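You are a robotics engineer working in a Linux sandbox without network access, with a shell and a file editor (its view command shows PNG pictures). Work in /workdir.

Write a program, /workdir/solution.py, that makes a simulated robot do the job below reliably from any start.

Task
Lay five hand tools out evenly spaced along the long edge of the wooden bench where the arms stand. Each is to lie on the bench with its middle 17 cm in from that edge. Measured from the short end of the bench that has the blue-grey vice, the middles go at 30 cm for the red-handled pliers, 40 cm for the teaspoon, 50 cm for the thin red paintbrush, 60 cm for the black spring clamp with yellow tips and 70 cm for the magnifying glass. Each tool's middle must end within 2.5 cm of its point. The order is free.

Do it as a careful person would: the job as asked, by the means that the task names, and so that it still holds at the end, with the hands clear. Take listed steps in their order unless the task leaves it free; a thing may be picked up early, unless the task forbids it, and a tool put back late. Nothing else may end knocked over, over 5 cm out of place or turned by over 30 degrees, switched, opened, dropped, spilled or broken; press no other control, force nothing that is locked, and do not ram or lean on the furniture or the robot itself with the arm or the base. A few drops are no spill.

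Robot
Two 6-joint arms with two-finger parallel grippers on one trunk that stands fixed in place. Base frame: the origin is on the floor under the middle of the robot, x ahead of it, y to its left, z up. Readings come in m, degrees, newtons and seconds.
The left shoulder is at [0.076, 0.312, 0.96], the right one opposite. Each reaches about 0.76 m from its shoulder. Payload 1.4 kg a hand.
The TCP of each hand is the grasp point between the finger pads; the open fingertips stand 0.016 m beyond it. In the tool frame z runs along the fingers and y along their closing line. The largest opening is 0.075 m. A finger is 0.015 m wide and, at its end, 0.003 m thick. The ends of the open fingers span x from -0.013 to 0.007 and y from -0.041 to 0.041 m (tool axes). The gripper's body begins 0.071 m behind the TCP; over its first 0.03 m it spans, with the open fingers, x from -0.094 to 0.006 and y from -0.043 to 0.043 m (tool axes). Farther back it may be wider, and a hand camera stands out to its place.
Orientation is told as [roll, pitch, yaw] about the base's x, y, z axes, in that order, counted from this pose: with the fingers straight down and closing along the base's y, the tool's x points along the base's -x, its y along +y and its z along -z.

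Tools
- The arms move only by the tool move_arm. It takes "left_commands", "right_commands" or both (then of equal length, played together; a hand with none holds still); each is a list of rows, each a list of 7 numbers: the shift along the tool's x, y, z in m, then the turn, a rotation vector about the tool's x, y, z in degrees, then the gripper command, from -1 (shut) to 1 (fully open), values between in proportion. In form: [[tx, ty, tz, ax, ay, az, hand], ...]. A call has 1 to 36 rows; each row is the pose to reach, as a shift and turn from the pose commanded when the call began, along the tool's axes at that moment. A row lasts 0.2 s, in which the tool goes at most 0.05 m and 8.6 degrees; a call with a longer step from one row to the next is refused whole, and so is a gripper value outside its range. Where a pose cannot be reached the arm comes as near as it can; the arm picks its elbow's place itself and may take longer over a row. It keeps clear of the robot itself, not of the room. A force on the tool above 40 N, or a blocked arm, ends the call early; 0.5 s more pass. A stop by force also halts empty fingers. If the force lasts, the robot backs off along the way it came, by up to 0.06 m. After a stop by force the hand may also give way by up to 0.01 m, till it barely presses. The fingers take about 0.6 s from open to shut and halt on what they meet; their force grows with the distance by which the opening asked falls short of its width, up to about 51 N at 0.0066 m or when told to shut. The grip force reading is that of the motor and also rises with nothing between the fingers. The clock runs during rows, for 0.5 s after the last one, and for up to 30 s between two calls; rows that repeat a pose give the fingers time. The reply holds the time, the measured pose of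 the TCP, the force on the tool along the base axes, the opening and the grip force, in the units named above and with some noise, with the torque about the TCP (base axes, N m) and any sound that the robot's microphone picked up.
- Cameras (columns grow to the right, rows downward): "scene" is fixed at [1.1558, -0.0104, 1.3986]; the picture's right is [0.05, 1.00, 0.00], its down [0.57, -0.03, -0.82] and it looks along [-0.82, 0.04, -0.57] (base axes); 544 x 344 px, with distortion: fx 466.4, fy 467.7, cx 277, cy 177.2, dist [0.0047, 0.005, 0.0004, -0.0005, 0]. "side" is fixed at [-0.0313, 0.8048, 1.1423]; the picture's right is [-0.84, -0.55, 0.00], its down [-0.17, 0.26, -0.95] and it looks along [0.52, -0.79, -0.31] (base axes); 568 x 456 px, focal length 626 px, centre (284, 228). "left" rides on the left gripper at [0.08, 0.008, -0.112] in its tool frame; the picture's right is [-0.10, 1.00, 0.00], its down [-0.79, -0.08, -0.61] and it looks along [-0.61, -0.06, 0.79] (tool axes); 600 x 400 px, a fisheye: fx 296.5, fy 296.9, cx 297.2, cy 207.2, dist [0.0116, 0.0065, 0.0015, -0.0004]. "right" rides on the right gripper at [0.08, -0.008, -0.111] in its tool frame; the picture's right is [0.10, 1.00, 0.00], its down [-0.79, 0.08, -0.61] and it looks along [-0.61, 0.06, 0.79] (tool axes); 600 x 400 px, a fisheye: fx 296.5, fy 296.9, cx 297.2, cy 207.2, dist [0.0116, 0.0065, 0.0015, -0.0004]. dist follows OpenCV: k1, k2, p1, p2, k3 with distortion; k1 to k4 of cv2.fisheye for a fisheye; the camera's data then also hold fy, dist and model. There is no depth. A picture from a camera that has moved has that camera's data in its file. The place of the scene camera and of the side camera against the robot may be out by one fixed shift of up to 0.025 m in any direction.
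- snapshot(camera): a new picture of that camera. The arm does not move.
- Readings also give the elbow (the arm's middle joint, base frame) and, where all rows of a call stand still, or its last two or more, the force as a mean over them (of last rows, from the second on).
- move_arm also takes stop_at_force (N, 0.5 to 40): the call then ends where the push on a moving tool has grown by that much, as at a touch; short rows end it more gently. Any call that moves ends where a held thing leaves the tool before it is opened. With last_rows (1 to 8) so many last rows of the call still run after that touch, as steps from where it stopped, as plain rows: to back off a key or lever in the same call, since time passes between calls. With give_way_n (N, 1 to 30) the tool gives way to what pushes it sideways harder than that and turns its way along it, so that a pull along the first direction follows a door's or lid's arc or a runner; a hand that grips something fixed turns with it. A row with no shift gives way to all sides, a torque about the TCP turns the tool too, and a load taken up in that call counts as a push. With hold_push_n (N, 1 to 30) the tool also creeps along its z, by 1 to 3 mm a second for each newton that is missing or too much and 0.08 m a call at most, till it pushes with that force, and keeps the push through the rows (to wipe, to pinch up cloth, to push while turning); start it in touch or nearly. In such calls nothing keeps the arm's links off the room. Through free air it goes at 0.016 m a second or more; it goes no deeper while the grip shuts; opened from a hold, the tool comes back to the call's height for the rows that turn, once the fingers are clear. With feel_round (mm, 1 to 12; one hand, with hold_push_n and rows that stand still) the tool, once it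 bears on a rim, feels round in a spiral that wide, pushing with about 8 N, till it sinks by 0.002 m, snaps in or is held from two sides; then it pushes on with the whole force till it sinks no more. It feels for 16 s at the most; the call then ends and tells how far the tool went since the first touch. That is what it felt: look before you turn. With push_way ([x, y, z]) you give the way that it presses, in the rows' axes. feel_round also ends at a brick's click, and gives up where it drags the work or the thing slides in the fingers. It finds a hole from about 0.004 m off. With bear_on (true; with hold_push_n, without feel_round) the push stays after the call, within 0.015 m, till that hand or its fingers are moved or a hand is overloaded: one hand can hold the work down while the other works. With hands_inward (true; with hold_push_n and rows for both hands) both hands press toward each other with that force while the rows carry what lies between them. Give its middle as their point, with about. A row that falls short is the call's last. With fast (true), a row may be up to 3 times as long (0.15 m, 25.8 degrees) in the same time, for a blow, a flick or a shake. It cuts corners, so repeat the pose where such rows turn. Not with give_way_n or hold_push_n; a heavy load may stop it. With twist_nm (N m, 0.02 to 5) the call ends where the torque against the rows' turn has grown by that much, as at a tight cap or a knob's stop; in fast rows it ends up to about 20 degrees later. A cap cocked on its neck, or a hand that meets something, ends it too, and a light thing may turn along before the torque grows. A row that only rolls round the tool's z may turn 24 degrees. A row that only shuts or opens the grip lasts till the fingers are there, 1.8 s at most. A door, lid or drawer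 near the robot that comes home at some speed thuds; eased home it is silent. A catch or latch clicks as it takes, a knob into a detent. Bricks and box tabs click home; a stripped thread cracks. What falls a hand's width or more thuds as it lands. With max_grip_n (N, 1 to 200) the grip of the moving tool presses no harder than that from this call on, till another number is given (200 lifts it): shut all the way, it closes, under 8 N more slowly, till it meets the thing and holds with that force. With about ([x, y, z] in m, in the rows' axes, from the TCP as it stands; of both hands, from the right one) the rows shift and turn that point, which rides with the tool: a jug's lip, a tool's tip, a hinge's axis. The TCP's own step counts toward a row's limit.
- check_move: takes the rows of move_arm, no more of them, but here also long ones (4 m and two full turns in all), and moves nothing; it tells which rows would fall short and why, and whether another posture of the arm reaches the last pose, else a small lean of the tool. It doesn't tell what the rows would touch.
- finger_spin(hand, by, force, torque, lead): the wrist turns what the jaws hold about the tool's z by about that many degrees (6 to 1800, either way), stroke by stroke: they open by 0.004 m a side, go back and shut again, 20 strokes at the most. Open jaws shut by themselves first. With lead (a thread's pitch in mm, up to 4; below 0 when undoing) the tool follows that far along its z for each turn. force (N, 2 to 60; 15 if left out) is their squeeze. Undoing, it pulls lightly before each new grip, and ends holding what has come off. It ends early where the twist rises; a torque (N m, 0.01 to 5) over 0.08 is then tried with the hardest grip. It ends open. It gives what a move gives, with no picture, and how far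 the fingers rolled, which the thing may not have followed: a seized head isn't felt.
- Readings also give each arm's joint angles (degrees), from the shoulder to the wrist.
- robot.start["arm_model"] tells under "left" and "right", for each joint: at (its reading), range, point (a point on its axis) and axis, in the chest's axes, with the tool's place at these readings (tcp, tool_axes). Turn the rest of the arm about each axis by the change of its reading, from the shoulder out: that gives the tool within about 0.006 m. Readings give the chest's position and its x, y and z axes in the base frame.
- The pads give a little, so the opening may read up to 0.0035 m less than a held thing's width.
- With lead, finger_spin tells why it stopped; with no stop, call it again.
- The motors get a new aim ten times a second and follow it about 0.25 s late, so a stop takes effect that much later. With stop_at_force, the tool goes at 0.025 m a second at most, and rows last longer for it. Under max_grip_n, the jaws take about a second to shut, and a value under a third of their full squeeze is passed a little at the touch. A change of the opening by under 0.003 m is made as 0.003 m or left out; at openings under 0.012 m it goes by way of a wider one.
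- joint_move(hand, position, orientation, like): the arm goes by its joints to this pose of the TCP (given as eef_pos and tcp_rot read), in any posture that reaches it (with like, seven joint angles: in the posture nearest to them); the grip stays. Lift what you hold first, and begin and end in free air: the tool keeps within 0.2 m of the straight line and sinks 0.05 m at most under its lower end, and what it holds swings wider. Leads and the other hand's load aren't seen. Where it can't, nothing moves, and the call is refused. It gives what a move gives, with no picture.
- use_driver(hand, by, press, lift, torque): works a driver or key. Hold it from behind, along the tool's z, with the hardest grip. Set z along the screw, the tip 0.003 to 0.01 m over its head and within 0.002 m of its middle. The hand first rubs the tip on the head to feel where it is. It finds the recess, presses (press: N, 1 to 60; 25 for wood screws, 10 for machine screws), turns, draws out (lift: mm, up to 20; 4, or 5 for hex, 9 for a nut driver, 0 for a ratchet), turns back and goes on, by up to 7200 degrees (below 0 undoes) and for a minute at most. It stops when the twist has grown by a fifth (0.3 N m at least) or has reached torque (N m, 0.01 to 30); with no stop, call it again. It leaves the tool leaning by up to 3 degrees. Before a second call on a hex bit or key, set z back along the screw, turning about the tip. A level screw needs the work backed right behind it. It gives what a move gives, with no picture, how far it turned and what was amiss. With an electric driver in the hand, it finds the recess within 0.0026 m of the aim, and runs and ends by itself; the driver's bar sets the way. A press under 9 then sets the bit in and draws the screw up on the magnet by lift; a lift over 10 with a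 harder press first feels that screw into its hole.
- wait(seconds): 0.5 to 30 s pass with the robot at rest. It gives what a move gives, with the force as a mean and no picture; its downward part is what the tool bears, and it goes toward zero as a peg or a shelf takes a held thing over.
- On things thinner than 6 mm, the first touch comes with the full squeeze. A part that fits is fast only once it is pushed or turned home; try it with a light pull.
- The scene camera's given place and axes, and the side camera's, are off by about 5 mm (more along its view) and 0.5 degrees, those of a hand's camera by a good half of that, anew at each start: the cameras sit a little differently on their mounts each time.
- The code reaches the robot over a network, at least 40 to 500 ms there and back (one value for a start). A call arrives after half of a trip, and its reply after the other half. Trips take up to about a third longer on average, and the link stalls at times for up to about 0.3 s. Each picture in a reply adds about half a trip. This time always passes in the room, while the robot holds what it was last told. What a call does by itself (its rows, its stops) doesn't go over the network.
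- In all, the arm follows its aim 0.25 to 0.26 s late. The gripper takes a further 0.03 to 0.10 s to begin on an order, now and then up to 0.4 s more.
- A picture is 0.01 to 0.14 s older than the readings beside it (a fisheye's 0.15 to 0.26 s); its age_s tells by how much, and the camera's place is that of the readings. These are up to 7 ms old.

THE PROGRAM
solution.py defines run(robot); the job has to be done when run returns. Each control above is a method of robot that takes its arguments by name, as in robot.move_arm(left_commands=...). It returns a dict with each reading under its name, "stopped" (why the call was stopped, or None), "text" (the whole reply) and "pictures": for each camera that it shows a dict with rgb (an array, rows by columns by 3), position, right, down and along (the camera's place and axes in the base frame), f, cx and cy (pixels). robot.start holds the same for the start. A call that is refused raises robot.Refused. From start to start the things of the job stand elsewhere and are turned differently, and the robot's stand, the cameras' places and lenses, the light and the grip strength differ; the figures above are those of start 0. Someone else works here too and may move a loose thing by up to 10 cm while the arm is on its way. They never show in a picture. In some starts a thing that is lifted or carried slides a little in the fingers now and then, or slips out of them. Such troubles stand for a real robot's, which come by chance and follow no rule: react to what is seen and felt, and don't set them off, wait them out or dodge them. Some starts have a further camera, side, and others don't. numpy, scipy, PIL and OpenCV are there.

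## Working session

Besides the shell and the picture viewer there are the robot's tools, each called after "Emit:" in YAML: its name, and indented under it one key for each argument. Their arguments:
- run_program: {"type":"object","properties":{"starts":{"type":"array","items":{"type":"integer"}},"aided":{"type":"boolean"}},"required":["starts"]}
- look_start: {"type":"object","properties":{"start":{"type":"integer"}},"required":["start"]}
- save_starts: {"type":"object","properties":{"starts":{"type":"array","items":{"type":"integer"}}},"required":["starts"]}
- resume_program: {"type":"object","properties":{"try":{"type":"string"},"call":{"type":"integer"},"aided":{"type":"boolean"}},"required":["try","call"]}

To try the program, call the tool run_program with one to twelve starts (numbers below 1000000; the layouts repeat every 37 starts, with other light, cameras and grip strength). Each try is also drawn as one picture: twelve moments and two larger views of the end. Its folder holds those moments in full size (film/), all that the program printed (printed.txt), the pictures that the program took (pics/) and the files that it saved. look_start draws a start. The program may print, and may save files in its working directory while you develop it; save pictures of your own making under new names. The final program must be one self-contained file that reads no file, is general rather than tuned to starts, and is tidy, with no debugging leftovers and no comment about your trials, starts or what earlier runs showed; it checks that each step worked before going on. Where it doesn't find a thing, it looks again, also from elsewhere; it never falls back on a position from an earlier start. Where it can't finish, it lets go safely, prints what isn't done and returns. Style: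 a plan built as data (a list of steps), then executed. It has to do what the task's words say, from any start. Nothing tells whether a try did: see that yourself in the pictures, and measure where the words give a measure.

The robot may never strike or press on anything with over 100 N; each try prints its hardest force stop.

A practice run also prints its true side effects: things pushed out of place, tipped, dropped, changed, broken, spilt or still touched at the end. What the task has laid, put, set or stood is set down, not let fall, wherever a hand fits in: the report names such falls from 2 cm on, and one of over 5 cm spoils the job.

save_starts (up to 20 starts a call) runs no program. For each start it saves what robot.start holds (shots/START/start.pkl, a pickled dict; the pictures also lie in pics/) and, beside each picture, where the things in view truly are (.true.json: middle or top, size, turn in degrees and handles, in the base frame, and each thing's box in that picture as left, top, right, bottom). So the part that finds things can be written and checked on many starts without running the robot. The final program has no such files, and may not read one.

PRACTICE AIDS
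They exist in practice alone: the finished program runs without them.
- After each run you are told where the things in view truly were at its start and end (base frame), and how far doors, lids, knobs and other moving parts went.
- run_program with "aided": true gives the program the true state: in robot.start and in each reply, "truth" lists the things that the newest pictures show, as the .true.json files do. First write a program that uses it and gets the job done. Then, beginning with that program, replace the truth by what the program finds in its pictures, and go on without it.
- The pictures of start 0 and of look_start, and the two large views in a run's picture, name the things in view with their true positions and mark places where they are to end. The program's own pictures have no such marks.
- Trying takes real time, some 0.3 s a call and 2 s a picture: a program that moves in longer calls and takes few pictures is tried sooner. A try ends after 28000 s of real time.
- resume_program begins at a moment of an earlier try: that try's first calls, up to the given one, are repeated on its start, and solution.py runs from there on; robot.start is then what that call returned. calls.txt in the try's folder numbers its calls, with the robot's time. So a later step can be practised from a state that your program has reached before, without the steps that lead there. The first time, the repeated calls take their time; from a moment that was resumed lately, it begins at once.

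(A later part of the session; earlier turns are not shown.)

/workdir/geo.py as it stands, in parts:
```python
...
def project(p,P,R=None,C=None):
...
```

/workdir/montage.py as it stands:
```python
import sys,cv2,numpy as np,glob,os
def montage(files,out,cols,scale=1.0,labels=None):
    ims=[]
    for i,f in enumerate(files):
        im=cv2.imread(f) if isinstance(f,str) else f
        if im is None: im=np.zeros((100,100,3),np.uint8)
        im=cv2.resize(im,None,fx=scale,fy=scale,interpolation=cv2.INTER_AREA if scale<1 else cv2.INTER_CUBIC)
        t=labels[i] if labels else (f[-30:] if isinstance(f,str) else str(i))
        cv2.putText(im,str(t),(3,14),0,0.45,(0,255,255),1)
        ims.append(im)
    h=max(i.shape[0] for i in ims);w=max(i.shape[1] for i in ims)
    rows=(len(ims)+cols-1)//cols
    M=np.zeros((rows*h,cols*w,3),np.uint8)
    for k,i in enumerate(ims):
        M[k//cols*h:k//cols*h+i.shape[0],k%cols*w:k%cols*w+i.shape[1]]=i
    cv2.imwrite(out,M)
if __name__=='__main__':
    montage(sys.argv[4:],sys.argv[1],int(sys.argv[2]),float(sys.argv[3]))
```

Emit:
run_program:
  starts: [0,1,3,5,8,9]
  aided: true

```text
start 0: the program ran to its end; ended at 60 s after 48 calls; force stops 0; side effects: none; picture: runs/003_start0/film.png
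truly, at the start (base frame, m): pliers middle [0.473, 0.333, 0.758], turned 160.0 degrees; bare bench strip top [0.505, -0.2, 0.75], turned 90.0 degrees; teaspoon middle [0.517, 0.098, 0.757], turned -165.0 degrees; flux brush middle [0.438, 0.013, 0.753], turned 160.0 degrees; spring clamp middle [0.555, -0.098, 0.763], turned -165.0 degrees; magnifying glass middle [0.458, -0.273, 0.759], turned -145.0 degrees; lilac case lid middle [0.722, -0.047, 0.822], turned to -0.0 degrees (shut 0.0, open 105.0); lilac case middle [0.722, -0.047, 0.784], turned 90.0 degrees; steel heat shield middle [0.739, -0.195, 0.785], turned 90.0 degrees
truly, at the end (base frame, m): pliers middle [0.473, 0.333, 0.758], turned 160.0 degrees; bare bench strip top [0.505, -0.2, 0.75], turned 90.0 degrees; teaspoon middle [0.517, 0.098, 0.757], turned -165.0 degrees; flux brush middle [0.438, 0.013, 0.753], turned 160.0 degrees; spring clamp middle [0.555, -0.098, 0.763], turned -165.0 degrees; magnifying glass middle [0.458, -0.273, 0.759], turned -145.0 degrees; butane can middle [0.68, 0.25, 0.833], turned 90.0 degrees
truly, parts that move: lilac case lid turns from 0 (shut) to 105 (open) degrees: -0 at the start, -0 to -0 on the way, -0 at the end; vice jaw slides from 0 (shut) to 38 (open) mm: 0 at the start, 0 to 0 on the way, 0 at the end; torch igniter button slides from 0 (shut) to 5 (open) mm: -0 at the start, -0 to -0 on the way, -0 at the end; torch gas knob turns from 0 (shut) to 120 (open) degrees: 0 at the start, 0 to 0 on the way, 0 at the end; vice crank turns from 0 (shut) to 3420 (open) degrees: 0 at the start, 0 to 0 on the way, 0 at the end; third hand swivel turns from -80 (shut) to 80 (open) degrees: 0 at the start, 0 to 0 on the way, 0 at the end; third hand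 arm turns from -25 (shut) to 50 (open) degrees: 0 at the start, 0 to 0 on the way, 0 at the end; third hand jaw turns from 0 (shut) to 10 (open) degrees: -0 at the start, -0 to -0 on the way, -0 at the end
0.893 ] err [-0.  -0.4  0.8] [-0.4  0.4  0.5] F [1.7, -1.6, 0.3] w 0.0749 0.0 None []
flux brush left t 16.2 cmd [0.4192 0.0198 0.823 ] err [ 0.3 -2.4  4.7] [-0.7 -0.4  0. ] F [-0.1, -1.1, 1.9] w 0.0749 0.0 None []
 left t 18.8 cmd [0.3892 0.0198 0.903 ] err [-1.5  2.7 -6.7] [ 0.2  0.7 -0.4] F [0.2, 0.6, -1.7] w 0.0749 0.0 None []
teaspoon left t 20.9 cmd [0.488  0.0902 0.897 ] err [-1.8 -0.8  2.9] [-0.4  0.  -0.7] F [-5.1, 2.5, -1.5] w 0.0749 0.2 None []
teaspoon left t 22.9 cmd [0.4977 0.0928 0.827 ] err [-0.4 -2.8  6.5] [-0.5 -0.3 -0.1] F [-1.8, 0.4, 1.5] w 0.0749 0.1 None []
 left t 25.6 cmd [0.4677 0.0928 0.907 ] err [-1.7  1.9 -8.4] [ 0.2  1.2 -0.5] F [0.1, 0.4, -2.3] w 0.0749 0.0 None []
pliers left t 28.2 cmd [0.4448 0.3433 0.898 ] err [-1.6  0.1 -1.5] [0.  0.3 0.4] F [-3.4, -1.3, -2.2] w 0.0749 0.0 None []
pliers left t 30.2 cmd [0.4542 0.3398 0.828 ] err [0.8 0.6 6.1] [ 0.1 -0.5 -0.2] F [-0.4, 1.1, 2.0] w 0.0749 0.1 None []
 left t 32.8 cmd [0.4242 0.3398 0.908 ] err [-1.5 -2.8 -4.3] [-0.2  0.8 -0. ] F [-0.4, -0.2, -2.8] w 0.0749 0.1 None []
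 left t 34.8 cmd [0.3  0.4  0.97] err [ 1.  -1.7 -4.1] [-0.6  0.6 -0.3] F [1.4, -0.8, -0.9] w 0.0749 0.1 None []
unreachable right [0.4, 0.040000000000000036, 0.98] 5.593555262448508
s right t 37.4 cmd [ 0.4  -0.11  0.98] err [-2.2 -0.3  2.1] [ 0.3 -0.2  0.3] F [-1.0, -0.4, -0.7] w 0.0749 0.0 None []
s right t 39.9 cmd [ 0.4  -0.26  0.98] err [-0.6 -1.7 -1.8] [-0.5  0.4 -0.1] F [4.3, 0.7, 1.8] w 0.0749 0.0 None []
s right t 42.2 cmd [ 0.4  -0.41  0.98] err [-3.3 -1.3  1.7] [-0.5 -0.3 -0.1] F [-3.7, 1.9, -2.4] w 0.0749 0.0 None []
magnifying glass right t 44.8 cmd [ 0.4334 -0.2902  0.899 ] err [ 0.8 -0.2  3.5] [-0.2 -0.5 -0.3] F [0.2, -0.4, 1.4] w 0.0749 0.0 None []
magnifying glass right t 46.8 cmd [ 0.4416 -0.2845  0.829 ] err [1.8 1.8 4.3] [ 0.1 -0.8  0. ] F [-0.4, -0.9, 1.6] w 0.0749 0.0 None []
 right t 49.3 cmd [ 0.4116 -0.2845  0.909 ] err [-1.3  1.1 -5. ] [ 0.2  0.8 -0.1] F [0.7, 0.0, -2.4] w 0.0749 0.1 None []
spring clamp right t 51.7 cmd [ 0.526  -0.1058  0.903 ] err [0.2 1.6 4.4] [ 0.4 -0.5  0.4] F [-5.8, -4.1, -0.5] w 0.0749 0.1 None []
spring clamp right t 53.8 cmd [ 0.5357 -0.1032  0.833 ] err [1.5 1.5 7.7] [ 0.4 -0.5  0.2] F [-2.2, -1.8, 1.6] w 0.0749 0.0 None []
 right t 56.4 cmd [ 0.5057 -0.1032  0.913 ] err [-0.6 -4.  -8.1] [-0.2  0.9  0.3] F [0.6, -0.7, -1.2] w 0.0749 0.1 None []
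 right t 59.4 cmd [ 0.3  -0.35  0.97] err [3.7 0.7 0.6] [-0.2 -0.4 -0.2] F [3.0, 0.3, 1.4] w 0.0749 0.1 None []

start 1: the program ran to its end; ended at 52 s after 48 calls; force stops 0; side effects: none; picture: runs/003_start1/film.png
truly, at the start (base frame, m): pliers middle [0.459, 0.266, 0.758], turned 160.0 degrees; bare bench strip top [0.505, -0.15, 0.75], turned 90.0 degrees; teaspoon middle [0.537, 0.161, 0.757], turned -165.0 degrees; flux brush middle [0.54, 0.072, 0.753], turned 160.0 degrees; spring clamp middle [0.559, -0.073, 0.763], turned -165.0 degrees; magnifying glass middle [0.534, -0.288, 0.759], turned -145.0 degrees; lilac case lid middle [0.722, 0.003, 0.822], turned to -0.0 degrees (shut 0.0, open 105.0); steel heat shield middle [0.739, -0.145, 0.785], turned 90.0 degrees; lilac case middle [0.722, 0.003, 0.784], turned 90.0 degrees
truly, at the end (base frame, m): pliers middle [0.459, 0.266, 0.758], turned 160.0 degrees; bare bench strip top [0.505, -0.15, 0.75], turned 90.0 degrees; teaspoon middle [0.537, 0.161, 0.757], turned -165.0 degrees; flux brush middle [0.54, 0.072, 0.753], turned 160.0 degrees; spring clamp middle [0.559, -0.073, 0.763], turned -165.0 degrees; magnifying glass middle [0.534, -0.288, 0.759], turned -145.0 degrees; butane can middle [0.68, 0.3, 0.833], turned 90.0 degrees; ring cone middle [0.7, 0.4, 0.789], turned 90.0 degrees
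truly, parts that move: lilac case lid turns from 0 (shut) to 105 (open) degrees: -0 at the start, -0 to -0 on the way, -0 at the end; vice jaw slides from 0 (shut) to 38 (open) mm: 0 at the start, 0 to 0 on the way, 0 at the end; third hand swivel turns from -80 (shut) to 80 (open) degrees: 0 at the start, 0 to 0 on the way, 0 at the end; torch igniter button slides from 0 (shut) to 5 (open) mm: -0 at the start, -0 to -0 on the way, -0 at the end; torch gas knob turns from 0 (shut) to 120 (open) degrees: 0 at the start, 0 to 0 on the way, 0 at the end; third hand jaw turns from 0 (shut) to 10 (open) degrees: -0 at the start, -0 to -0 on the way, -0 at the end; third hand arm turns from -25 (shut) to 50 (open) degrees: 0 at the start, 0 to 0 on the way, 0 at the end
cmd [0.5118 0.0823 0.893 ] err [-1.2  2.7  0.9] [0.1 0.1 0.4] F [-3.8, 2.6, -0.2] w 0.075 0.2 None []
flux brush left t 14.4 cmd [0.5212 0.0788 0.823 ] err [2.9 0.4 7.5] [-0.2 -0.8  0.4] F [1.0, 0.5, 2.2] w 0.075 0.0 None []
 left t 16.5 cmd [0.4912 0.0788 0.903 ] err [-1.2  1.  -8.9] [ 0.3  1.  -0.3] F [-0.4, 0.6, -2.6] w 0.075 0.1 None []
teaspoon left t 18.5 cmd [0.508  0.1532 0.897 ] err [-1.2 -2.4 -2.9] [-0.2  0.3 -0.7] F [-1.6, 0.5, -1.1] w 0.075 0.0 None []
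teaspoon left t 20.2 cmd [0.5177 0.1558 0.827 ] err [ 2.2 -2.6  7.3] [-0.4 -0.7 -0.2] F [0.2, -1.0, 2.8] w 0.075 0.0 None []
 left t 22.2 cmd [0.4877 0.1558 0.907 ] err [-1.7  1.  -7.3] [ 0.3  0.9 -0.2] F [-0.3, 1.1, -1.2] w 0.075 0.0 None []
pliers left t 24.3 cmd [0.4308 0.2763 0.898 ] err [ 1.8 -0.2 -2.2] [-0.   0.2  0.5] F [4.2, -0.7, -0.8] w 0.075 0.0 None []
pliers left t 26.0 cmd [0.4402 0.2728 0.828 ] err [2.7 1.9 5.5] [ 0.  -0.7  0.3] F [0.1, 0.3, 3.1] w 0.075 0.1 None []
 left t 28.1 cmd [0.4102 0.2728 0.908 ] err [-1.1  1.4 -5.3] [0.  0.6 0.1] F [-0.3, 0.4, -1.7] w 0.075 0.0 None []
 left t 30.1 cmd [0.3  0.4  0.97] err [-1.4 -1.3 -3.3] [-0.5  0.3  0.1] F [0.0, -0.1, -1.4] w 0.075 0.1 None []
unreachable right [0.4, 0.08999999999999997, 0.98] 22.296786831502885
s right t 32.8 cmd [ 0.4  -0.06  0.98] err [-1.8 -1.2  2.6] [ 0.3 -0.1  0.3] F [-3.7, -3.3, -1.7] w 0.075 0.1 None []
s right t 34.8 cmd [ 0.4  -0.21  0.98] err [ 1.5  0.1 -2. ] [-0.6  0.3 -0.4] F [3.5, 2.1, 1.5] w 0.075 0.0 None []
s right t 36.9 cmd [ 0.4  -0.36  0.98] err [-0.5  0.2  1.1] [-0.5 -0.3 -0.4] F [-0.1, 0.0, -0.2] w 0.075 0.1 None []
magnifying glass right t 39.1 cmd [ 0.5094 -0.3052  0.899 ] err [-2.4 -2.5  2.3] [-0.4  0.2 -0.4] F [-4.3, -0.6, -0.6] w 0.075 0.0 None []
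magnifying glass right t 40.8 cmd [ 0.5176 -0.2995  0.829 ] err [ 1.3 -2.8  6.3] [-0.3 -0.7  0.1] F [-0.2, -0.3, 2.1] w 0.075 0.1 None []
 right t 42.9 cmd [ 0.4876 -0.2995  0.909 ] err [-1.5 -1.4 -8.6] [-0.2  0.9  0.1] F [-0.9, 0.2, -2.3] w 0.075 0.0 None []
spring clamp right t 45.2 cmd [ 0.53   -0.0808  0.903 ] err [-0.8 -1.   3.4] [ 0.3 -0.1  0.6] F [-5.5, -2.4, -0.7] w 0.075 0.1 None []
spring clamp right t 46.8 cmd [ 0.5397 -0.0782  0.833 ] err [1.7 1.3 7.9] [ 0.3 -0.5  0.4] F [1.6, 1.0, 1.5] w 0.075 0.1 None []
 right t 48.9 cmd [ 0.5097 -0.0782  0.913 ] err [-0.3 -1.5 -9.9] [-0.4  1.   0.4] F [0.9, 0.2, -1.2] w 0.075 0.1 None []
 right t 51.7 cmd [ 0.3  -0.35  0.97] err [ 3.  -0.3  0. ] [-0.6 -0.2 -0.3] F [2.2, 0.5, 0.2] w 0.075 0.0 None []

start 3: the program ran to its end; ended at 54 s after 48 calls; force stops 0; side effects: none; picture: runs/003_start3/film.png
truly, at the start (base frame, m): pliers middle [0.416, 0.313, 0.758], turned 160.0 degrees; bare bench strip top [0.455, -0.15, 0.75], turned 90.0 degrees; teaspoon middle [0.394, 0.182, 0.757], turned -165.0 degrees; flux brush middle [0.481, 0.062, 0.753], turned 160.0 degrees; spring clamp middle [0.403, -0.066, 0.763], turned -165.0 degrees; magnifying glass middle [0.478, -0.248, 0.759], turned -145.0 degrees; butane can middle [0.63, 0.3, 0.833], turned 90.0 degrees; ring cone middle [0.65, 0.4, 0.789], turned 90.0 degrees; lilac case lid middle [0.672, 0.004, 0.822], turned to -0.0 degrees (shut 0.0, open 105.0); steel heat shield middle [0.689, -0.145, 0.785], turned 90.0 degrees; lilac case middle [0.671, 0.004, 0.784], turned 90.0 degrees
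truly, at the end (base frame, m): pliers middle [0.416, 0.313, 0.758], turned 160.0 degrees; bare bench strip top [0.455, -0.15, 0.75], turned 90.0 degrees; teaspoon middle [0.394, 0.182, 0.757], turned -165.0 degrees; flux brush middle [0.481, 0.062, 0.753], turned 160.0 degrees; spring clamp middle [0.403, -0.066, 0.763], turned -165.0 degrees; magnifying glass middle [0.478, -0.248, 0.759], turned -145.0 degrees; butane can middle [0.63, 0.3, 0.833], turned 90.0 degrees; ring cone middle [0.65, 0.4, 0.789], turned 90.0 degrees; brush pot middle [0.66, -0.53, 0.792], turned 90.0 degrees
truly, parts that move: lilac case lid turns from 0 (shut) to 105 (open) degrees: -0 at the start, -0 to -0 on the way, -0 at the end; vice jaw slides from 0 (shut) to 38 (open) mm: 0 at the start, 0 to 0 on the way, 0 at the end; torch igniter button slides from 0 (shut) to 5 (open) mm: -0 at the start, -0 to -0 on the way, -0 at the end; torch gas knob turns from 0 (shut) to 120 (open) degrees: 0 at the start, 0 to 0 on the way, 0 at the end; third hand swivel turns from -80 (shut) to 80 (open) degrees: 0 at the start, 0 to 0 on the way, 0 at the end; third hand arm turns from -25 (shut) to 50 (open) degrees: 0 at the start, 0 to 0 on the way, 0 at the end; third hand jaw turns from 0 (shut) to 10 (open) degrees: -0 at the start, -0 to -0 on the way, -0 at the end
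93 ] err [-0.5  2.5  5.6] [0.1 0.1 0.7] F [-3.3, 1.9, -0.4] w 0.075 0.0 None []
flux brush left t 15.5 cmd [0.4622 0.0688 0.823 ] err [ 3.8 -1.3  8.3] [-0.2 -0.6  0.6] F [-0.1, 0.0, 1.9] w 0.075 0.1 None []
 left t 17.7 cmd [0.4322 0.0688 0.903 ] err [-0.1  2.2 -7.5] [ 0.4  0.8 -0.2] F [0.5, 0.3, -3.2] w 0.075 0.1 None []
teaspoon left t 19.7 cmd [0.365  0.1742 0.897 ] err [ 2.1 -3.9  1.1] [-0.4  0.  -0.6] F [2.7, -3.1, -0.4] w 0.075 0.0 None []
teaspoon left t 21.5 cmd [0.3747 0.1768 0.827 ] err [ 2.4 -1.5  3.8] [-0.3 -0.6  0.2] F [-0.1, -0.7, 1.5] w 0.075 0.1 None []
 left t 23.7 cmd [0.3447 0.1768 0.907 ] err [ 0.2  2.1 -3.8] [-0.   0.8 -0.1] F [0.6, 1.1, -1.6] w 0.075 0.1 None []
pliers left t 25.8 cmd [0.3878 0.3233 0.898 ] err [-0.9  1.4  0.3] [ 0.1 -0.4  0.2] F [-2.9, 0.3, -1.3] w 0.075 0.2 None []
pliers left t 27.5 cmd [0.3972 0.3198 0.828 ] err [2.7 1.5 3.8] [ 0.1 -0.9 -0. ] F [-0.8, 0.2, 2.4] w 0.075 0.0 None []
 left t 29.7 cmd [0.3672 0.3198 0.908 ] err [ 0.1 -2.3 -5.3] [-0.2  0.7 -0. ] F [-0.1, 1.0, -2.8] w 0.075 0.0 None []
 left t 31.6 cmd [0.3  0.4  0.97] err [ 0.9 -2.6  1. ] [ 0.1 -0.2 -0.5] F [-2.5, -1.1, -2.0] w 0.075 0.0 None []
unreachable right [0.35000000000000003, 0.08999999999999997, 0.98] 9.687049174849498
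s right t 34.3 cmd [ 0.35 -0.06  0.98] err [-1.5  1.5  1.1] [0.7 0.  0.5] F [-3.9, -4.6, -2.3] w 0.075 0.0 None []
s right t 36.5 cmd [ 0.35 -0.21  0.98] err [ 1.   0.2 -1.3] [-0.6  0.2 -0.3] F [3.1, 1.3, 1.1] w 0.075 0.1 None []
s right t 38.6 cmd [ 0.35 -0.36  0.98] err [-1.7  0.5  0.9] [-0.5 -0.2 -0.1] F [-3.4, 1.0, -2.5] w 0.075 0.0 None []
magnifying glass right t 41.0 cmd [ 0.4534 -0.2652  0.899 ] err [-1.6 -2.8  2. ] [-0.1  0.  -0.7] F [-2.7, 0.0, -0.1] w 0.075 0.0 None []
magnifying glass right t 42.8 cmd [ 0.4616 -0.2595  0.829 ] err [ 3.3 -2.8  5.5] [-0.  -0.7 -0.2] F [0.3, -0.7, 1.5] w 0.075 0.1 None []
 right t 45.0 cmd [ 0.4316 -0.2595  0.909 ] err [-2.  -1.5 -6.4] [ 0.1  0.7 -0.2] F [3.7, 0.3, -2.3] w 0.075 0.1 None []
spring clamp right t 47.0 cmd [ 0.374  -0.0738  0.903 ] err [-3.3 -0.1  0.4] [ 0.6 -0.1  0.5] F [-2.6, -3.0, -0.8] w 0.075 0.0 None []
spring clamp right t 48.8 cmd [ 0.3837 -0.0712  0.833 ] err [0.1 5.4 4.1] [ 0.9 -0.5  0.3] F [-0.7, 0.1, 1.3] w 0.075 0.1 None []
 right t 50.9 cmd [ 0.3537 -0.0712  0.913 ] err [-1.4 -0.5 -5.6] [-0.3  0.7  0.2] F [-0.4, -0.7, -1.9] w 0.075 0.1 None []
 right t 53.6 cmd [ 0.3  -0.35  0.97] err [-3.   0.7 -0.4] [-0.4 -0.3 -0.4] F [-2.4, 0.8, -2.0] w 0.075 0.0 None []

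start 5: the program ran to its end; ended at 52 s after 50 calls; force stops 0; side effects: none; picture: runs/003_start5/film.png
truly, at the start (base frame, m): pliers middle [0.448, 0.19, 0.758], turned 160.0 degrees; bare bench strip top [0.405, -0.25, 0.75], turned 90.0 degrees; teaspoon middle [0.46, 0.083, 0.757], turned -165.0 degrees; flux brush middle [0.38, -0.049, 0.753], turned 160.0 degrees; spring clamp middle [0.432, -0.154, 0.763], turned -165.0 degrees; magnifying glass middle [0.411, -0.328, 0.759], turned -145.0 degrees; lilac case lid middle [0.622, -0.097, 0.822], turned to -0.0 degrees (shut 0.0, open 105.0); steel heat shield middle [0.639, -0.245, 0.785], turned 90.0 degrees; lilac case middle [0.622, -0.097, 0.784], turned 90.0 degrees; vice jaw middle [0.674, 0.44, 0.803], slid to 0.0 (shut 0.0, open 0.038); ring cone middle [0.6, 0.3, 0.789], turned 90.0 degrees; quench bowl middle [0.655, -0.375, 0.773], turned 90.0 degrees; third hand swivel middle [0.74, -0.271, 0.818], turned to 0.0 degrees (shut -80.0, open 80.0); butane can middle [0.58, 0.2, 0.833], turned 90.0 degrees; third hand stand middle [0.74, -0.272, 0.781], turned 90.0 degrees; vice crank middle [0.749, 0.457, 0.797], turned to 0.0 degrees (shut 0.0, open 3420.0)
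truly, at the end (base frame, m): pliers middle [0.448, 0.19, 0.758], turned 160.0 degrees; bare bench strip top [0.405, -0.25, 0.75], turned 90.0 degrees; teaspoon middle [0.46, 0.083, 0.757], turned -165.0 degrees; flux brush middle [0.38, -0.049, 0.753], turned 160.0 degrees; spring clamp middle [0.432, -0.154, 0.763], turned -165.0 degrees; magnifying glass middle [0.411, -0.328, 0.759], turned -145.0 degrees; butane can middle [0.58, 0.2, 0.833], turned 90.0 degrees; ring cone middle [0.6, 0.3, 0.789], turned 90.0 degrees; steel heat shield middle [0.639, -0.245, 0.785], turned 90.0 degrees; quench bowl middle [0.655, -0.375, 0.773], turned 90.0 degrees; vice jaw middle [0.674, 0.44, 0.803], slid to 0.0 (shut 0.0, open 0.038); lilac case lid middle [0.622, -0.097, 0.822], turned to -0.0 degrees (shut 0.0, open 105.0)
truly, parts that move: lilac case lid turns from 0 (shut) to 105 (open) degrees: -0 at the start, -0 to -0 on the way, -0 at the end; vice jaw slides from 0 (shut) to 38 (open) mm: 0 at the start, 0 to 0 on the way, 0 at the end; third hand swivel turns from -80 (shut) to 80 (open) degrees: 0 at the start, 0 to 0 on the way, 0 at the end; vice crank turns from 0 (shut) to 3420 (open) degrees: 0 at the start, 0 to 0 on the way, 0 at the end; torch igniter button slides from 0 (shut) to 5 (open) mm: -0 at the start, -0 to -0 on the way, -0 at the end; torch gas knob turns from 0 (shut) to 120 (open) degrees: 0 at the start, 0 to 0 on the way, 0 at the end; third hand arm turns from -25 (shut) to 50 (open) degrees: 0 at the start, 0 to 0 on the way, 0 at the end; third hand jaw turns from 0 (shut) to 10 (open) degrees: -0 at the start, -0 to -0 on the way, -0 at the end
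[-0.7  0.1  0.3] F [1.1, -0.6, 1.9] w 0.075 0.1 None []
flux brush left t 13.2 cmd [ 0.3612 -0.0422  0.823 ] err [-0.7 -3.4  5.8] [-0.7 -0.1  0.1] F [-1.2, -1.2, 0.9] w 0.075 0.0 None []
 left t 15.2 cmd [ 0.3312 -0.0422  0.903 ] err [-3.1  0.6 -7.2] [ 0.3  0.8 -0.3] F [1.5, 1.3, -1.9] w 0.075 0.1 None []
teaspoon left t 17.2 cmd [0.431  0.0752 0.897 ] err [-0.1 -1.1  2.5] [-0.5 -0.4 -0.5] F [-2.8, 2.5, -0.6] w 0.075 0.0 None []
teaspoon left t 18.8 cmd [0.4407 0.0778 0.827 ] err [2.3 0.1 6.7] [-0.4 -0.7  0.2] F [-0.3, 0.1, 1.8] w 0.075 0.1 None []
 left t 20.8 cmd [0.4107 0.0778 0.907 ] err [-1.1  3.  -5.4] [ 0.2  0.8 -0.2] F [0.2, 1.0, -1.5] w 0.075 0.0 None []
pliers left t 22.9 cmd [0.4198 0.2003 0.898 ] err [-0.1  0.8 -1.5] [0.1 0.3 0.3] F [0.0, -0.7, -1.2] w 0.075 0.1 None []
pliers left t 24.5 cmd [0.4292 0.1968 0.828 ] err [0.8 0.2 5. ] [-0.1 -0.5  0.1] F [-0.1, 0.5, 2.3] w 0.075 0.0 None []
 left t 26.5 cmd [0.3992 0.1968 0.908 ] err [-1.4  3.1 -5.5] [-0.1  0.6 -0.1] F [0.4, 0.6, -2.0] w 0.075 0.1 None []
 left t 28.7 cmd [0.3  0.4  0.97] err [-0.6 -1.9 -1.9] [ 0.  -0.2  0.3] F [-2.7, -1.6, -2.7] w 0.075 0.0 None []
s right t 31.6 cmd [ 0.3  -0.01  0.98] err [-2.5  2.3 -1. ] [0.7 0.2 0.6] F [-2.2, -3.6, -1.9] w 0.075 0.1 None []
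s right t 33.6 cmd [ 0.3  -0.16  0.98] err [1.6 2.7 0.5] [-0.3 -0.1 -0.5] F [3.1, 2.7, 2.1] w 0.075 0.0 None []
s right t 35.6 cmd [ 0.3  -0.31  0.98] err [ 0.7 -1.2  3.7] [-0.2  0.  -0.5] F [1.0, 0.2, 0.3] w 0.075 0.1 None []
s right t 37.6 cmd [ 0.3  -0.46  0.98] err [-2.7  1.9  1.4] [-0.3 -0.1 -0.5] F [-2.6, 2.0, -2.2] w 0.075 0.1 None []
magnifying glass right t 39.9 cmd [ 0.3864 -0.3452  0.899 ] err [-1.1 -0.9  3.9] [-0.2 -0.2 -0.4] F [0.1, -0.1, 2.0] w 0.075 0.1 None []
magnifying glass right t 41.5 cmd [ 0.3946 -0.3395  0.829 ] err [ 1.1 -3.4  4.4] [-0.1 -0.7  0.2] F [-0.7, 0.0, 1.8] w 0.075 0.0 None []
 right t 43.5 cmd [ 0.3646 -0.3395  0.909 ] err [-4.   0.6 -5.4] [-0.   0.5 -0.1] F [0.3, 1.6, -1.8] w 0.075 0.0 None []
spring clamp right t 45.5 cmd [ 0.403  -0.1618  0.903 ] err [-4.7 -1.7 -1.8] [-0.   0.5  0.5] F [-3.4, -1.5, -0.5] w 0.075 0.1 None []
spring clamp right t 47.1 cmd [ 0.4127 -0.1592  0.833 ] err [0.5 1.5 1.8] [ 0.2 -0.1  0.2] F [-0.4, 0.1, 1.2] w 0.075 0.0 None []
 right t 49.2 cmd [ 0.3827 -0.1592  0.913 ] err [-2.7 -1.8 -5.5] [-0.1  0.8  0.4] F [0.2, -0.4, -1.7] w 0.075 0.1 None []
 right t 51.4 cmd [ 0.3  -0.35  0.97] err [ 1.  -1.6 -2.5] [-0.1 -0.2 -0.1] F [-2.3, 1.4, -0.8] w 0.075 0.0 None []

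start 8: the program ran to its end; ended at 51 s after 50 calls; force stops 0; side effects: none; picture: runs/003_start8/film.png
truly, at the start (base frame, m): pliers middle [0.392, 0.099, 0.758], turned 160.0 degrees; bare bench strip top [0.455, -0.25, 0.75], turned 90.0 degrees; teaspoon middle [0.602, 0.081, 0.757], turned -165.0 degrees; flux brush middle [0.509, -0.064, 0.753], turned 160.0 degrees; spring clamp middle [0.482, -0.163, 0.763], turned -165.0 degrees; magnifying glass middle [0.494, -0.37, 0.759], turned -145.0 degrees; butane can middle [0.63, 0.2, 0.833], turned 90.0 degrees; lilac case lid middle [0.672, -0.097, 0.822], turned to -0.0 degrees (shut 0.0, open 105.0); ring cone middle [0.65, 0.3, 0.789], turned 90.0 degrees; lilac case middle [0.672, -0.097, 0.784], turned 90.0 degrees; steel heat shield middle [0.689, -0.245, 0.785], turned 90.0 degrees
truly, at the end (base frame, m): pliers middle [0.392, 0.099, 0.758], turned 160.0 degrees; bare bench strip top [0.455, -0.25, 0.75], turned 90.0 degrees; teaspoon middle [0.602, 0.081, 0.757], turned -165.0 degrees; flux brush middle [0.509, -0.064, 0.753], turned 160.0 degrees; spring clamp middle [0.482, -0.163, 0.763], turned -165.0 degrees; magnifying glass middle [0.494, -0.37, 0.759], turned -145.0 degrees; butane can middle [0.63, 0.2, 0.833], turned 90.0 degrees; ring cone middle [0.65, 0.3, 0.789], turned 90.0 degrees; steel heat shield middle [0.689, -0.245, 0.785], turned 90.0 degrees
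truly, parts that move: lilac case lid turns from 0 (shut) to 105 (open) degrees: -0 at the start, -0 to -0 on the way, -0 at the end; vice jaw slides from 0 (shut) to 38 (open) mm: 0 at the start, 0 to 0 on the way, 0 at the end; torch igniter button slides from 0 (shut) to 5 (open) mm: -0 at the start, -0 to -0 on the way, -0 at the end; torch gas knob turns from 0 (shut) to 120 (open) degrees: 0 at the start, 0 to 0 on the way, 0 at the end; third hand swivel turns from -80 (shut) to 80 (open) degrees: 0 at the start, 0 to 0 on the way, 0 at the end; third hand arm turns from -25 (shut) to 50 (open) degrees: 0 at the start, 0 to 0 on the way, 0 at the end; third hand jaw turns from 0 (shut) to 10 (open) degrees: -0 at the start, -0 to -0 on the way, -0 at the end
 0.3] F [-5.2, 5.0, -0.6] w 0.075 0.0 None []
flux brush left t 14.2 cmd [ 0.4902 -0.0572  0.823 ] err [-0.  -3.   8.5] [-0.7 -0.5  0.3] F [-0.4, -0.6, 0.9] w 0.075 0.1 None []
 left t 16.0 cmd [ 0.4602 -0.0572  0.903 ] err [-0.6 -0.2 -8.8] [ 0.4  0.9 -0.2] F [-0.4, 0.3, -2.7] w 0.075 0.1 None []
teaspoon left t 18.0 cmd [0.573  0.0732 0.897 ] err [ 0.1 -1.8  6.4] [-0.5 -0.4 -0.3] F [-7.8, 2.9, -0.8] w 0.075 0.0 None []
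teaspoon left t 19.5 cmd [0.5827 0.0758 0.827 ] err [ 3.9 -4.  11. ] [-0.6 -1.   0. ] F [1.1, -2.1, 2.4] w 0.075 0.0 None []
 left t 21.3 cmd [0.5527 0.0758 0.907 ] err [-1.1  1.5 -8.4] [ 0.2  1.1 -0.2] F [0.3, 0.2, -1.7] w 0.075 0.0 None []
pliers left t 23.3 cmd [0.3638 0.1093 0.898 ] err [ 0.3  0.4 -1.2] [0.3 0.4 0.8] F [3.8, -2.5, -0.3] w 0.075 0.1 None []
pliers left t 24.8 cmd [0.3732 0.1058 0.828 ] err [ 2.  -1.8  6.4] [-0.2 -0.7  0.2] F [-1.9, -0.5, 1.6] w 0.075 0.0 None []
 left t 26.6 cmd [0.3432 0.1058 0.908 ] err [-1.4  1.3 -4.2] [ 0.2  0.7 -0.2] F [-0.4, 0.5, -2.1] w 0.075 0.0 None []
 left t 29.1 cmd [0.3  0.4  0.97] err [-1.7 -1.2  0.9] [ 0.4  0.1 -0. ] F [-3.4, -2.7, -2.7] w 0.075 0.0 None []
s right t 31.9 cmd [ 0.35 -0.01  0.98] err [-0.  -1.5  3.4] [0.6 0.1 0.5] F [-3.6, -5.0, -1.4] w 0.075 0.0 None []
s right t 33.8 cmd [ 0.35 -0.16  0.98] err [ 0.3 -1.7 -1.8] [-0.5  0.2 -0.5] F [3.7, 2.1, 3.4] w 0.075 0.0 None []
s right t 35.7 cmd [ 0.35 -0.31  0.98] err [ 0.3 -2.  -0.6] [-0.3  0.4 -0.5] F [2.7, 0.8, 0.6] w 0.075 0.0 None []
s right t 37.6 cmd [ 0.35 -0.46  0.98] err [-2.9 -0.1 -0.3] [-0.4 -0.1 -0.5] F [-3.0, 2.0, -1.2] w 0.075 0.1 None []
magnifying glass right t 39.7 cmd [ 0.4694 -0.3872  0.899 ] err [-3.  -0.4  1.8] [-0.2  0.1 -0.5] F [-2.7, 0.7, 1.0] w 0.075 0.1 None []
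magnifying glass right t 41.2 cmd [ 0.4776 -0.3815  0.829 ] err [ 2.7 -2.2  5.4] [-0.2 -0.8 -0. ] F [-0.3, -1.2, 2.2] w 0.075 0.0 None []
 right t 43.0 cmd [ 0.4476 -0.3815  0.909 ] err [-1.4  2.3 -6.7] [ 0.   0.7 -0.3] F [0.5, 1.1, -1.8] w 0.075 0.1 None []
spring clamp right t 45.2 cmd [ 0.453  -0.1708  0.903 ] err [-2.   0.5 -1.3] [0.  0.  0.3] F [-4.3, -1.3, -0.8] w 0.075 0.1 None []
spring clamp right t 46.7 cmd [ 0.4627 -0.1682  0.833 ] err [0.8 1.7 6.1] [ 0.1 -0.4  0.2] F [-1.6, -0.9, 1.7] w 0.075 0.1 None []
 right t 48.5 cmd [ 0.4327 -0.1682  0.913 ] err [-1.7 -1.9 -4.7] [-0.3  0.7  0.2] F [0.9, -0.5, -1.3] w 0.075 0.1 None []
 right t 50.6 cmd [ 0.3  -0.35  0.97] err [-1.9  0.1 -4.9] [-0.2  0.7 -0.1] F [0.9, 0.4, -1.7] w 0.075 0.0 None []

start 9: the program ran to its end; ended at 50 s after 48 calls; force stops 0; side effects: none; picture: runs/003_start9/film.png
truly, at the start (base frame, m): pliers middle [0.482, 0.229, 0.758], turned 160.0 degrees; bare bench strip top [0.505, -0.2, 0.75], turned 90.0 degrees; teaspoon middle [0.467, 0.112, 0.757], turned -165.0 degrees; flux brush middle [0.532, 0.007, 0.753], turned 160.0 degrees; spring clamp middle [0.473, -0.119, 0.763], turned -165.0 degrees; magnifying glass middle [0.507, -0.335, 0.759], turned -145.0 degrees; butane can middle [0.68, 0.25, 0.833], turned 90.0 degrees; ring cone middle [0.7, 0.35, 0.789], turned 90.0 degrees
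truly, at the end (base frame, m): pliers middle [0.482, 0.229, 0.758], turned 160.0 degrees; bare bench strip top [0.505, -0.2, 0.75], turned 90.0 degrees; teaspoon middle [0.467, 0.112, 0.757], turned -165.0 degrees; flux brush middle [0.532, 0.007, 0.753], turned 160.0 degrees; spring clamp middle [0.473, -0.119, 0.763], turned -165.0 degrees; magnifying glass middle [0.507, -0.335, 0.759], turned -145.0 degrees; butane can middle [0.68, 0.25, 0.833], turned 90.0 degrees
truly, parts that move: vice jaw slides from 0 (shut) to 38 (open) mm: 0 at the start, 0 to 0 on the way, 0 at the end; lilac case lid turns from 0 (shut) to 105 (open) degrees: -0 at the start, -0 to -0 on the way, -0 at the end; torch igniter button slides from 0 (shut) to 5 (open) mm: -0 at the start, -0 to -0 on the way, -0 at the end; third hand swivel turns from -80 (shut) to 80 (open) degrees: 0 at the start, 0 to 0 on the way, 0 at the end; torch gas knob turns from 0 (shut) to 120 (open) degrees: 0 at the start, 0 to 0 on the way, 0 at the end; third hand jaw turns from 0 (shut) to 10 (open) degrees: -0 at the start, -0 to -0 on the way, -0 at the end; third hand arm turns from -25 (shut) to 50 (open) degrees: 0 at the start, 0 to 0 on the way, 0 at the end
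 [-0.9  0.4  2.4] [-0.1 -0.1  0.8] F [-3.6, 2.9, -0.9] w 0.0749 0.0 None []
flux brush left t 14.8 cmd [0.5132 0.0138 0.823 ] err [ 3.9 -2.7  9.8] [-0.5 -0.8  0.4] F [1.2, -1.2, 1.7] w 0.0749 0.1 None []
 left t 16.7 cmd [0.4832 0.0138 0.903 ] err [ 1.5  0.8 -6.3] [ 0.2  0.7 -0.1] F [-0.7, 0.3, -1.5] w 0.0749 0.0 None []
teaspoon left t 18.7 cmd [0.438  0.1042 0.897 ] err [ 0.9 -2.7 -3.3] [ 0.   0.2 -0.6] F [4.2, -3.5, 1.2] w 0.0749 0.2 None []
teaspoon left t 20.2 cmd [0.4477 0.1068 0.827 ] err [ 1.1 -1.9  7.4] [-0.4 -0.7  0.1] F [1.0, -0.4, 1.1] w 0.0749 0.0 None []
 left t 22.1 cmd [0.4177 0.1068 0.907 ] err [-0.7 -0.9 -6.9] [ 0.3  0.7 -0.3] F [0.1, 0.6, -2.1] w 0.0749 0.1 None []
pliers left t 24.1 cmd [0.4538 0.2393 0.898 ] err [ 0.4 -2.9  1.5] [ 0.1 -0.2  0.6] F [1.4, 0.4, 0.1] w 0.0749 0.0 None []
pliers left t 25.6 cmd [0.4632 0.2358 0.828 ] err [ 4.8 -2.6  5.3] [ 0.1 -0.7  0.4] F [-1.0, 0.4, 1.6] w 0.0749 0.0 None []
 left t 27.5 cmd [0.4332 0.2358 0.908 ] err [-2.4  0.3 -8.4] [0.2 0.8 0.1] F [-1.0, 0.5, -2.9] w 0.0749 0.0 None []
 left t 29.7 cmd [0.3  0.4  0.97] err [-1.2  1.8 -4.1] [-0.4  0.3  0.2] F [-1.6, -1.1, -3.9] w 0.0749 0.2 None []
unreachable right [0.4, 0.040000000000000036, 0.98] 5.536872113992291
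s right t 32.2 cmd [ 0.4  -0.11  0.98] err [ 0.1 -1.9  1.4] [ 0.6 -0.1  0.2] F [-6.5, -5.6, -3.2] w 0.0749 0.1 None []
s right t 34.1 cmd [ 0.4  -0.26  0.98] err [ 0.5 -2.4 -0.1] [-0.4  0.6 -0.6] F [3.2, 1.1, 1.2] w 0.0749 0.2 None []
s right t 36.0 cmd [ 0.4  -0.41  0.98] err [-1.9 -0.1 -2.1] [-0.4 -0.1 -0.5] F [-3.1, 2.2, -1.8] w 0.0749 0.0 None []
magnifying glass right t 38.2 cmd [ 0.4824 -0.3522  0.899 ] err [-2.  -3.   3.9] [-0.2 -0.2 -0.7] F [0.0, -1.3, 1.9] w 0.0749 0.0 None []
magnifying glass right t 39.7 cmd [ 0.4906 -0.3465  0.829 ] err [ 0.7 -0.3  7. ] [-0.1 -0.5  0. ] F [-0.5, -0.3, 2.5] w 0.0749 0.1 None []
 right t 41.5 cmd [ 0.4606 -0.3465  0.909 ] err [-1.2  2.1 -5.6] [ 0.1  1.1 -0.2] F [0.7, 1.5, -2.2] w 0.0749 0.0 None []
spring clamp right t 43.8 cmd [ 0.444  -0.1268  0.903 ] err [-0.4 -2.3  3.9] [ 0.2 -0.1  0.3] F [-2.0, -1.6, 0.2] w 0.0749 0.0 None []
spring clamp right t 45.3 cmd [ 0.4537 -0.1242  0.833 ] err [ 1.5 -1.   5.2] [ 0.4 -0.5  0. ] F [1.5, 1.4, 2.4] w 0.0749 0.1 None []
 right t 47.2 cmd [ 0.4237 -0.1242  0.913 ] err [-2.3 -2.2 -9.1] [-0.2  0.7  0.1] F [0.2, -1.0, -2.1] w 0.0749 0.1 None []
 right t 49.6 cmd [ 0.3  -0.35  0.97] err [-1.2  0.7 -3.5] [-0.3  0.7 -0.3] F [-0.5, 0.9, -2.5] w 0.0749 0.0 None []
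```

```bash
cd /workdir; python3 - <<'E'
import pickle
from montage import montage
L=pickle.load(open('runs/003_start1/log.pkl','rb'))
E=[e for e in L[1:] if e['cam'] in('left','right')]
E=[E[i] for i in (0,2,4,5,6,7,8,9,10,14,15,16)]
montage([e['pic']['rgb'][...,::-1].copy() for e in E],'v/a.png',3,1,[e['tag']+e['cam'] for e in E])
E
```

```text
(no output)
```

View /workdir/v/a.png

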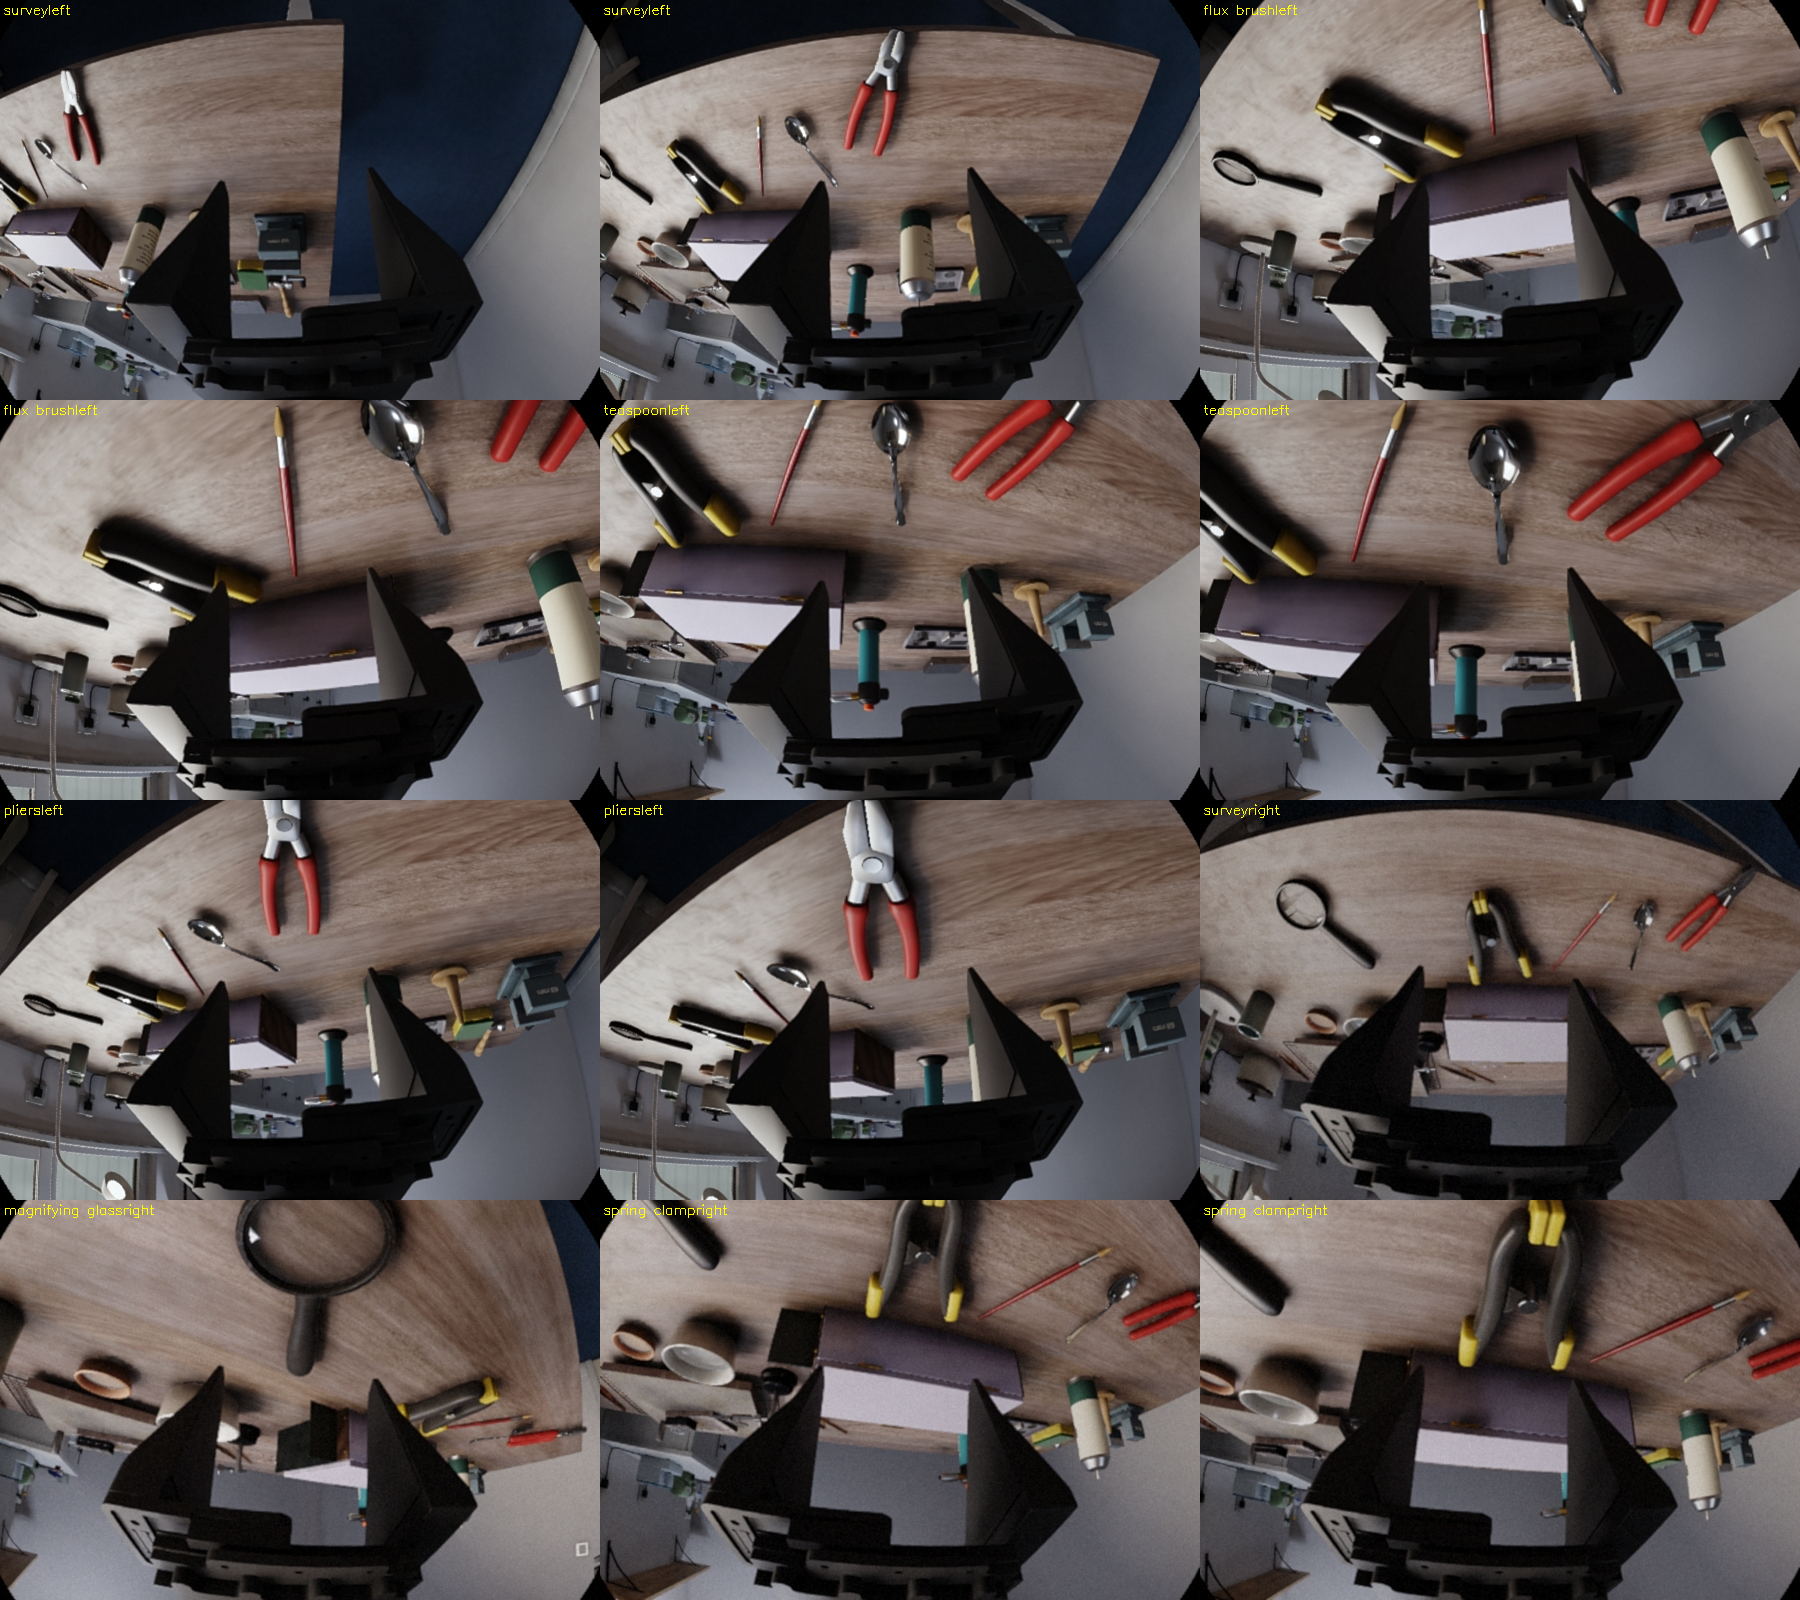

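```bash
cd /workdir; cat >> geo.py <<'E'
def ortho(p,x0,x1,y0,y1,res=0.001,z=0.75,R=None,C=None):
    xs=np.arange(x0,x1,res);ys=np.arange(y0,y1,res)
    P=np.stack(np.broadcast_arrays(xs[:,None],ys[None,:],z),-1)
    uv=project(p,P,R,C).astype(np.float32)
    return cv2.remap(p['rgb'],uv[...,0],uv[...,1],cv2.INTER_CUBIC)
def bench(truth):
    T={t['name']:t for t in truth}
    return T['bare bench strip']['top'][0]-0.125, T['bare bench strip']['top'][1]+0.79, T
E
python3 - <<'E'
from geo import *
from montage import montage
L=pickle.load(open('runs/003_start1/log.pkl','rb'))
xe,ye,T=bench(L[0]['r']['truth'])
E=[e for e in L[1:] if e['tag'] in('survey','scene')]
ims=[];res=0.0015
for e in E:
    im=ortho(e['pic'],xe-0.06,xe+0.40,ye-1.15,ye+0.08,res)[...,::-1].copy()
    f=lambda x,y:(int(round((y-ye+1.15)/res)),int(round((x-xe+0.06)/res)))
    cv2.line(im,f(xe,-1),f(xe,ye),(0,255,0));cv2.line(im,f(1,ye),f(xe,ye),(0,255,0))
    for t in T.values():
        if 'centre' in t: cv2.drawMarker(im,f(*t['centre'][:2]),(0,255,0),0,8)
    ims.append(im)
montage(ims,'v/a.png',2,1,[e['cam'] for e in E])
E
```

```text
(no output)
```

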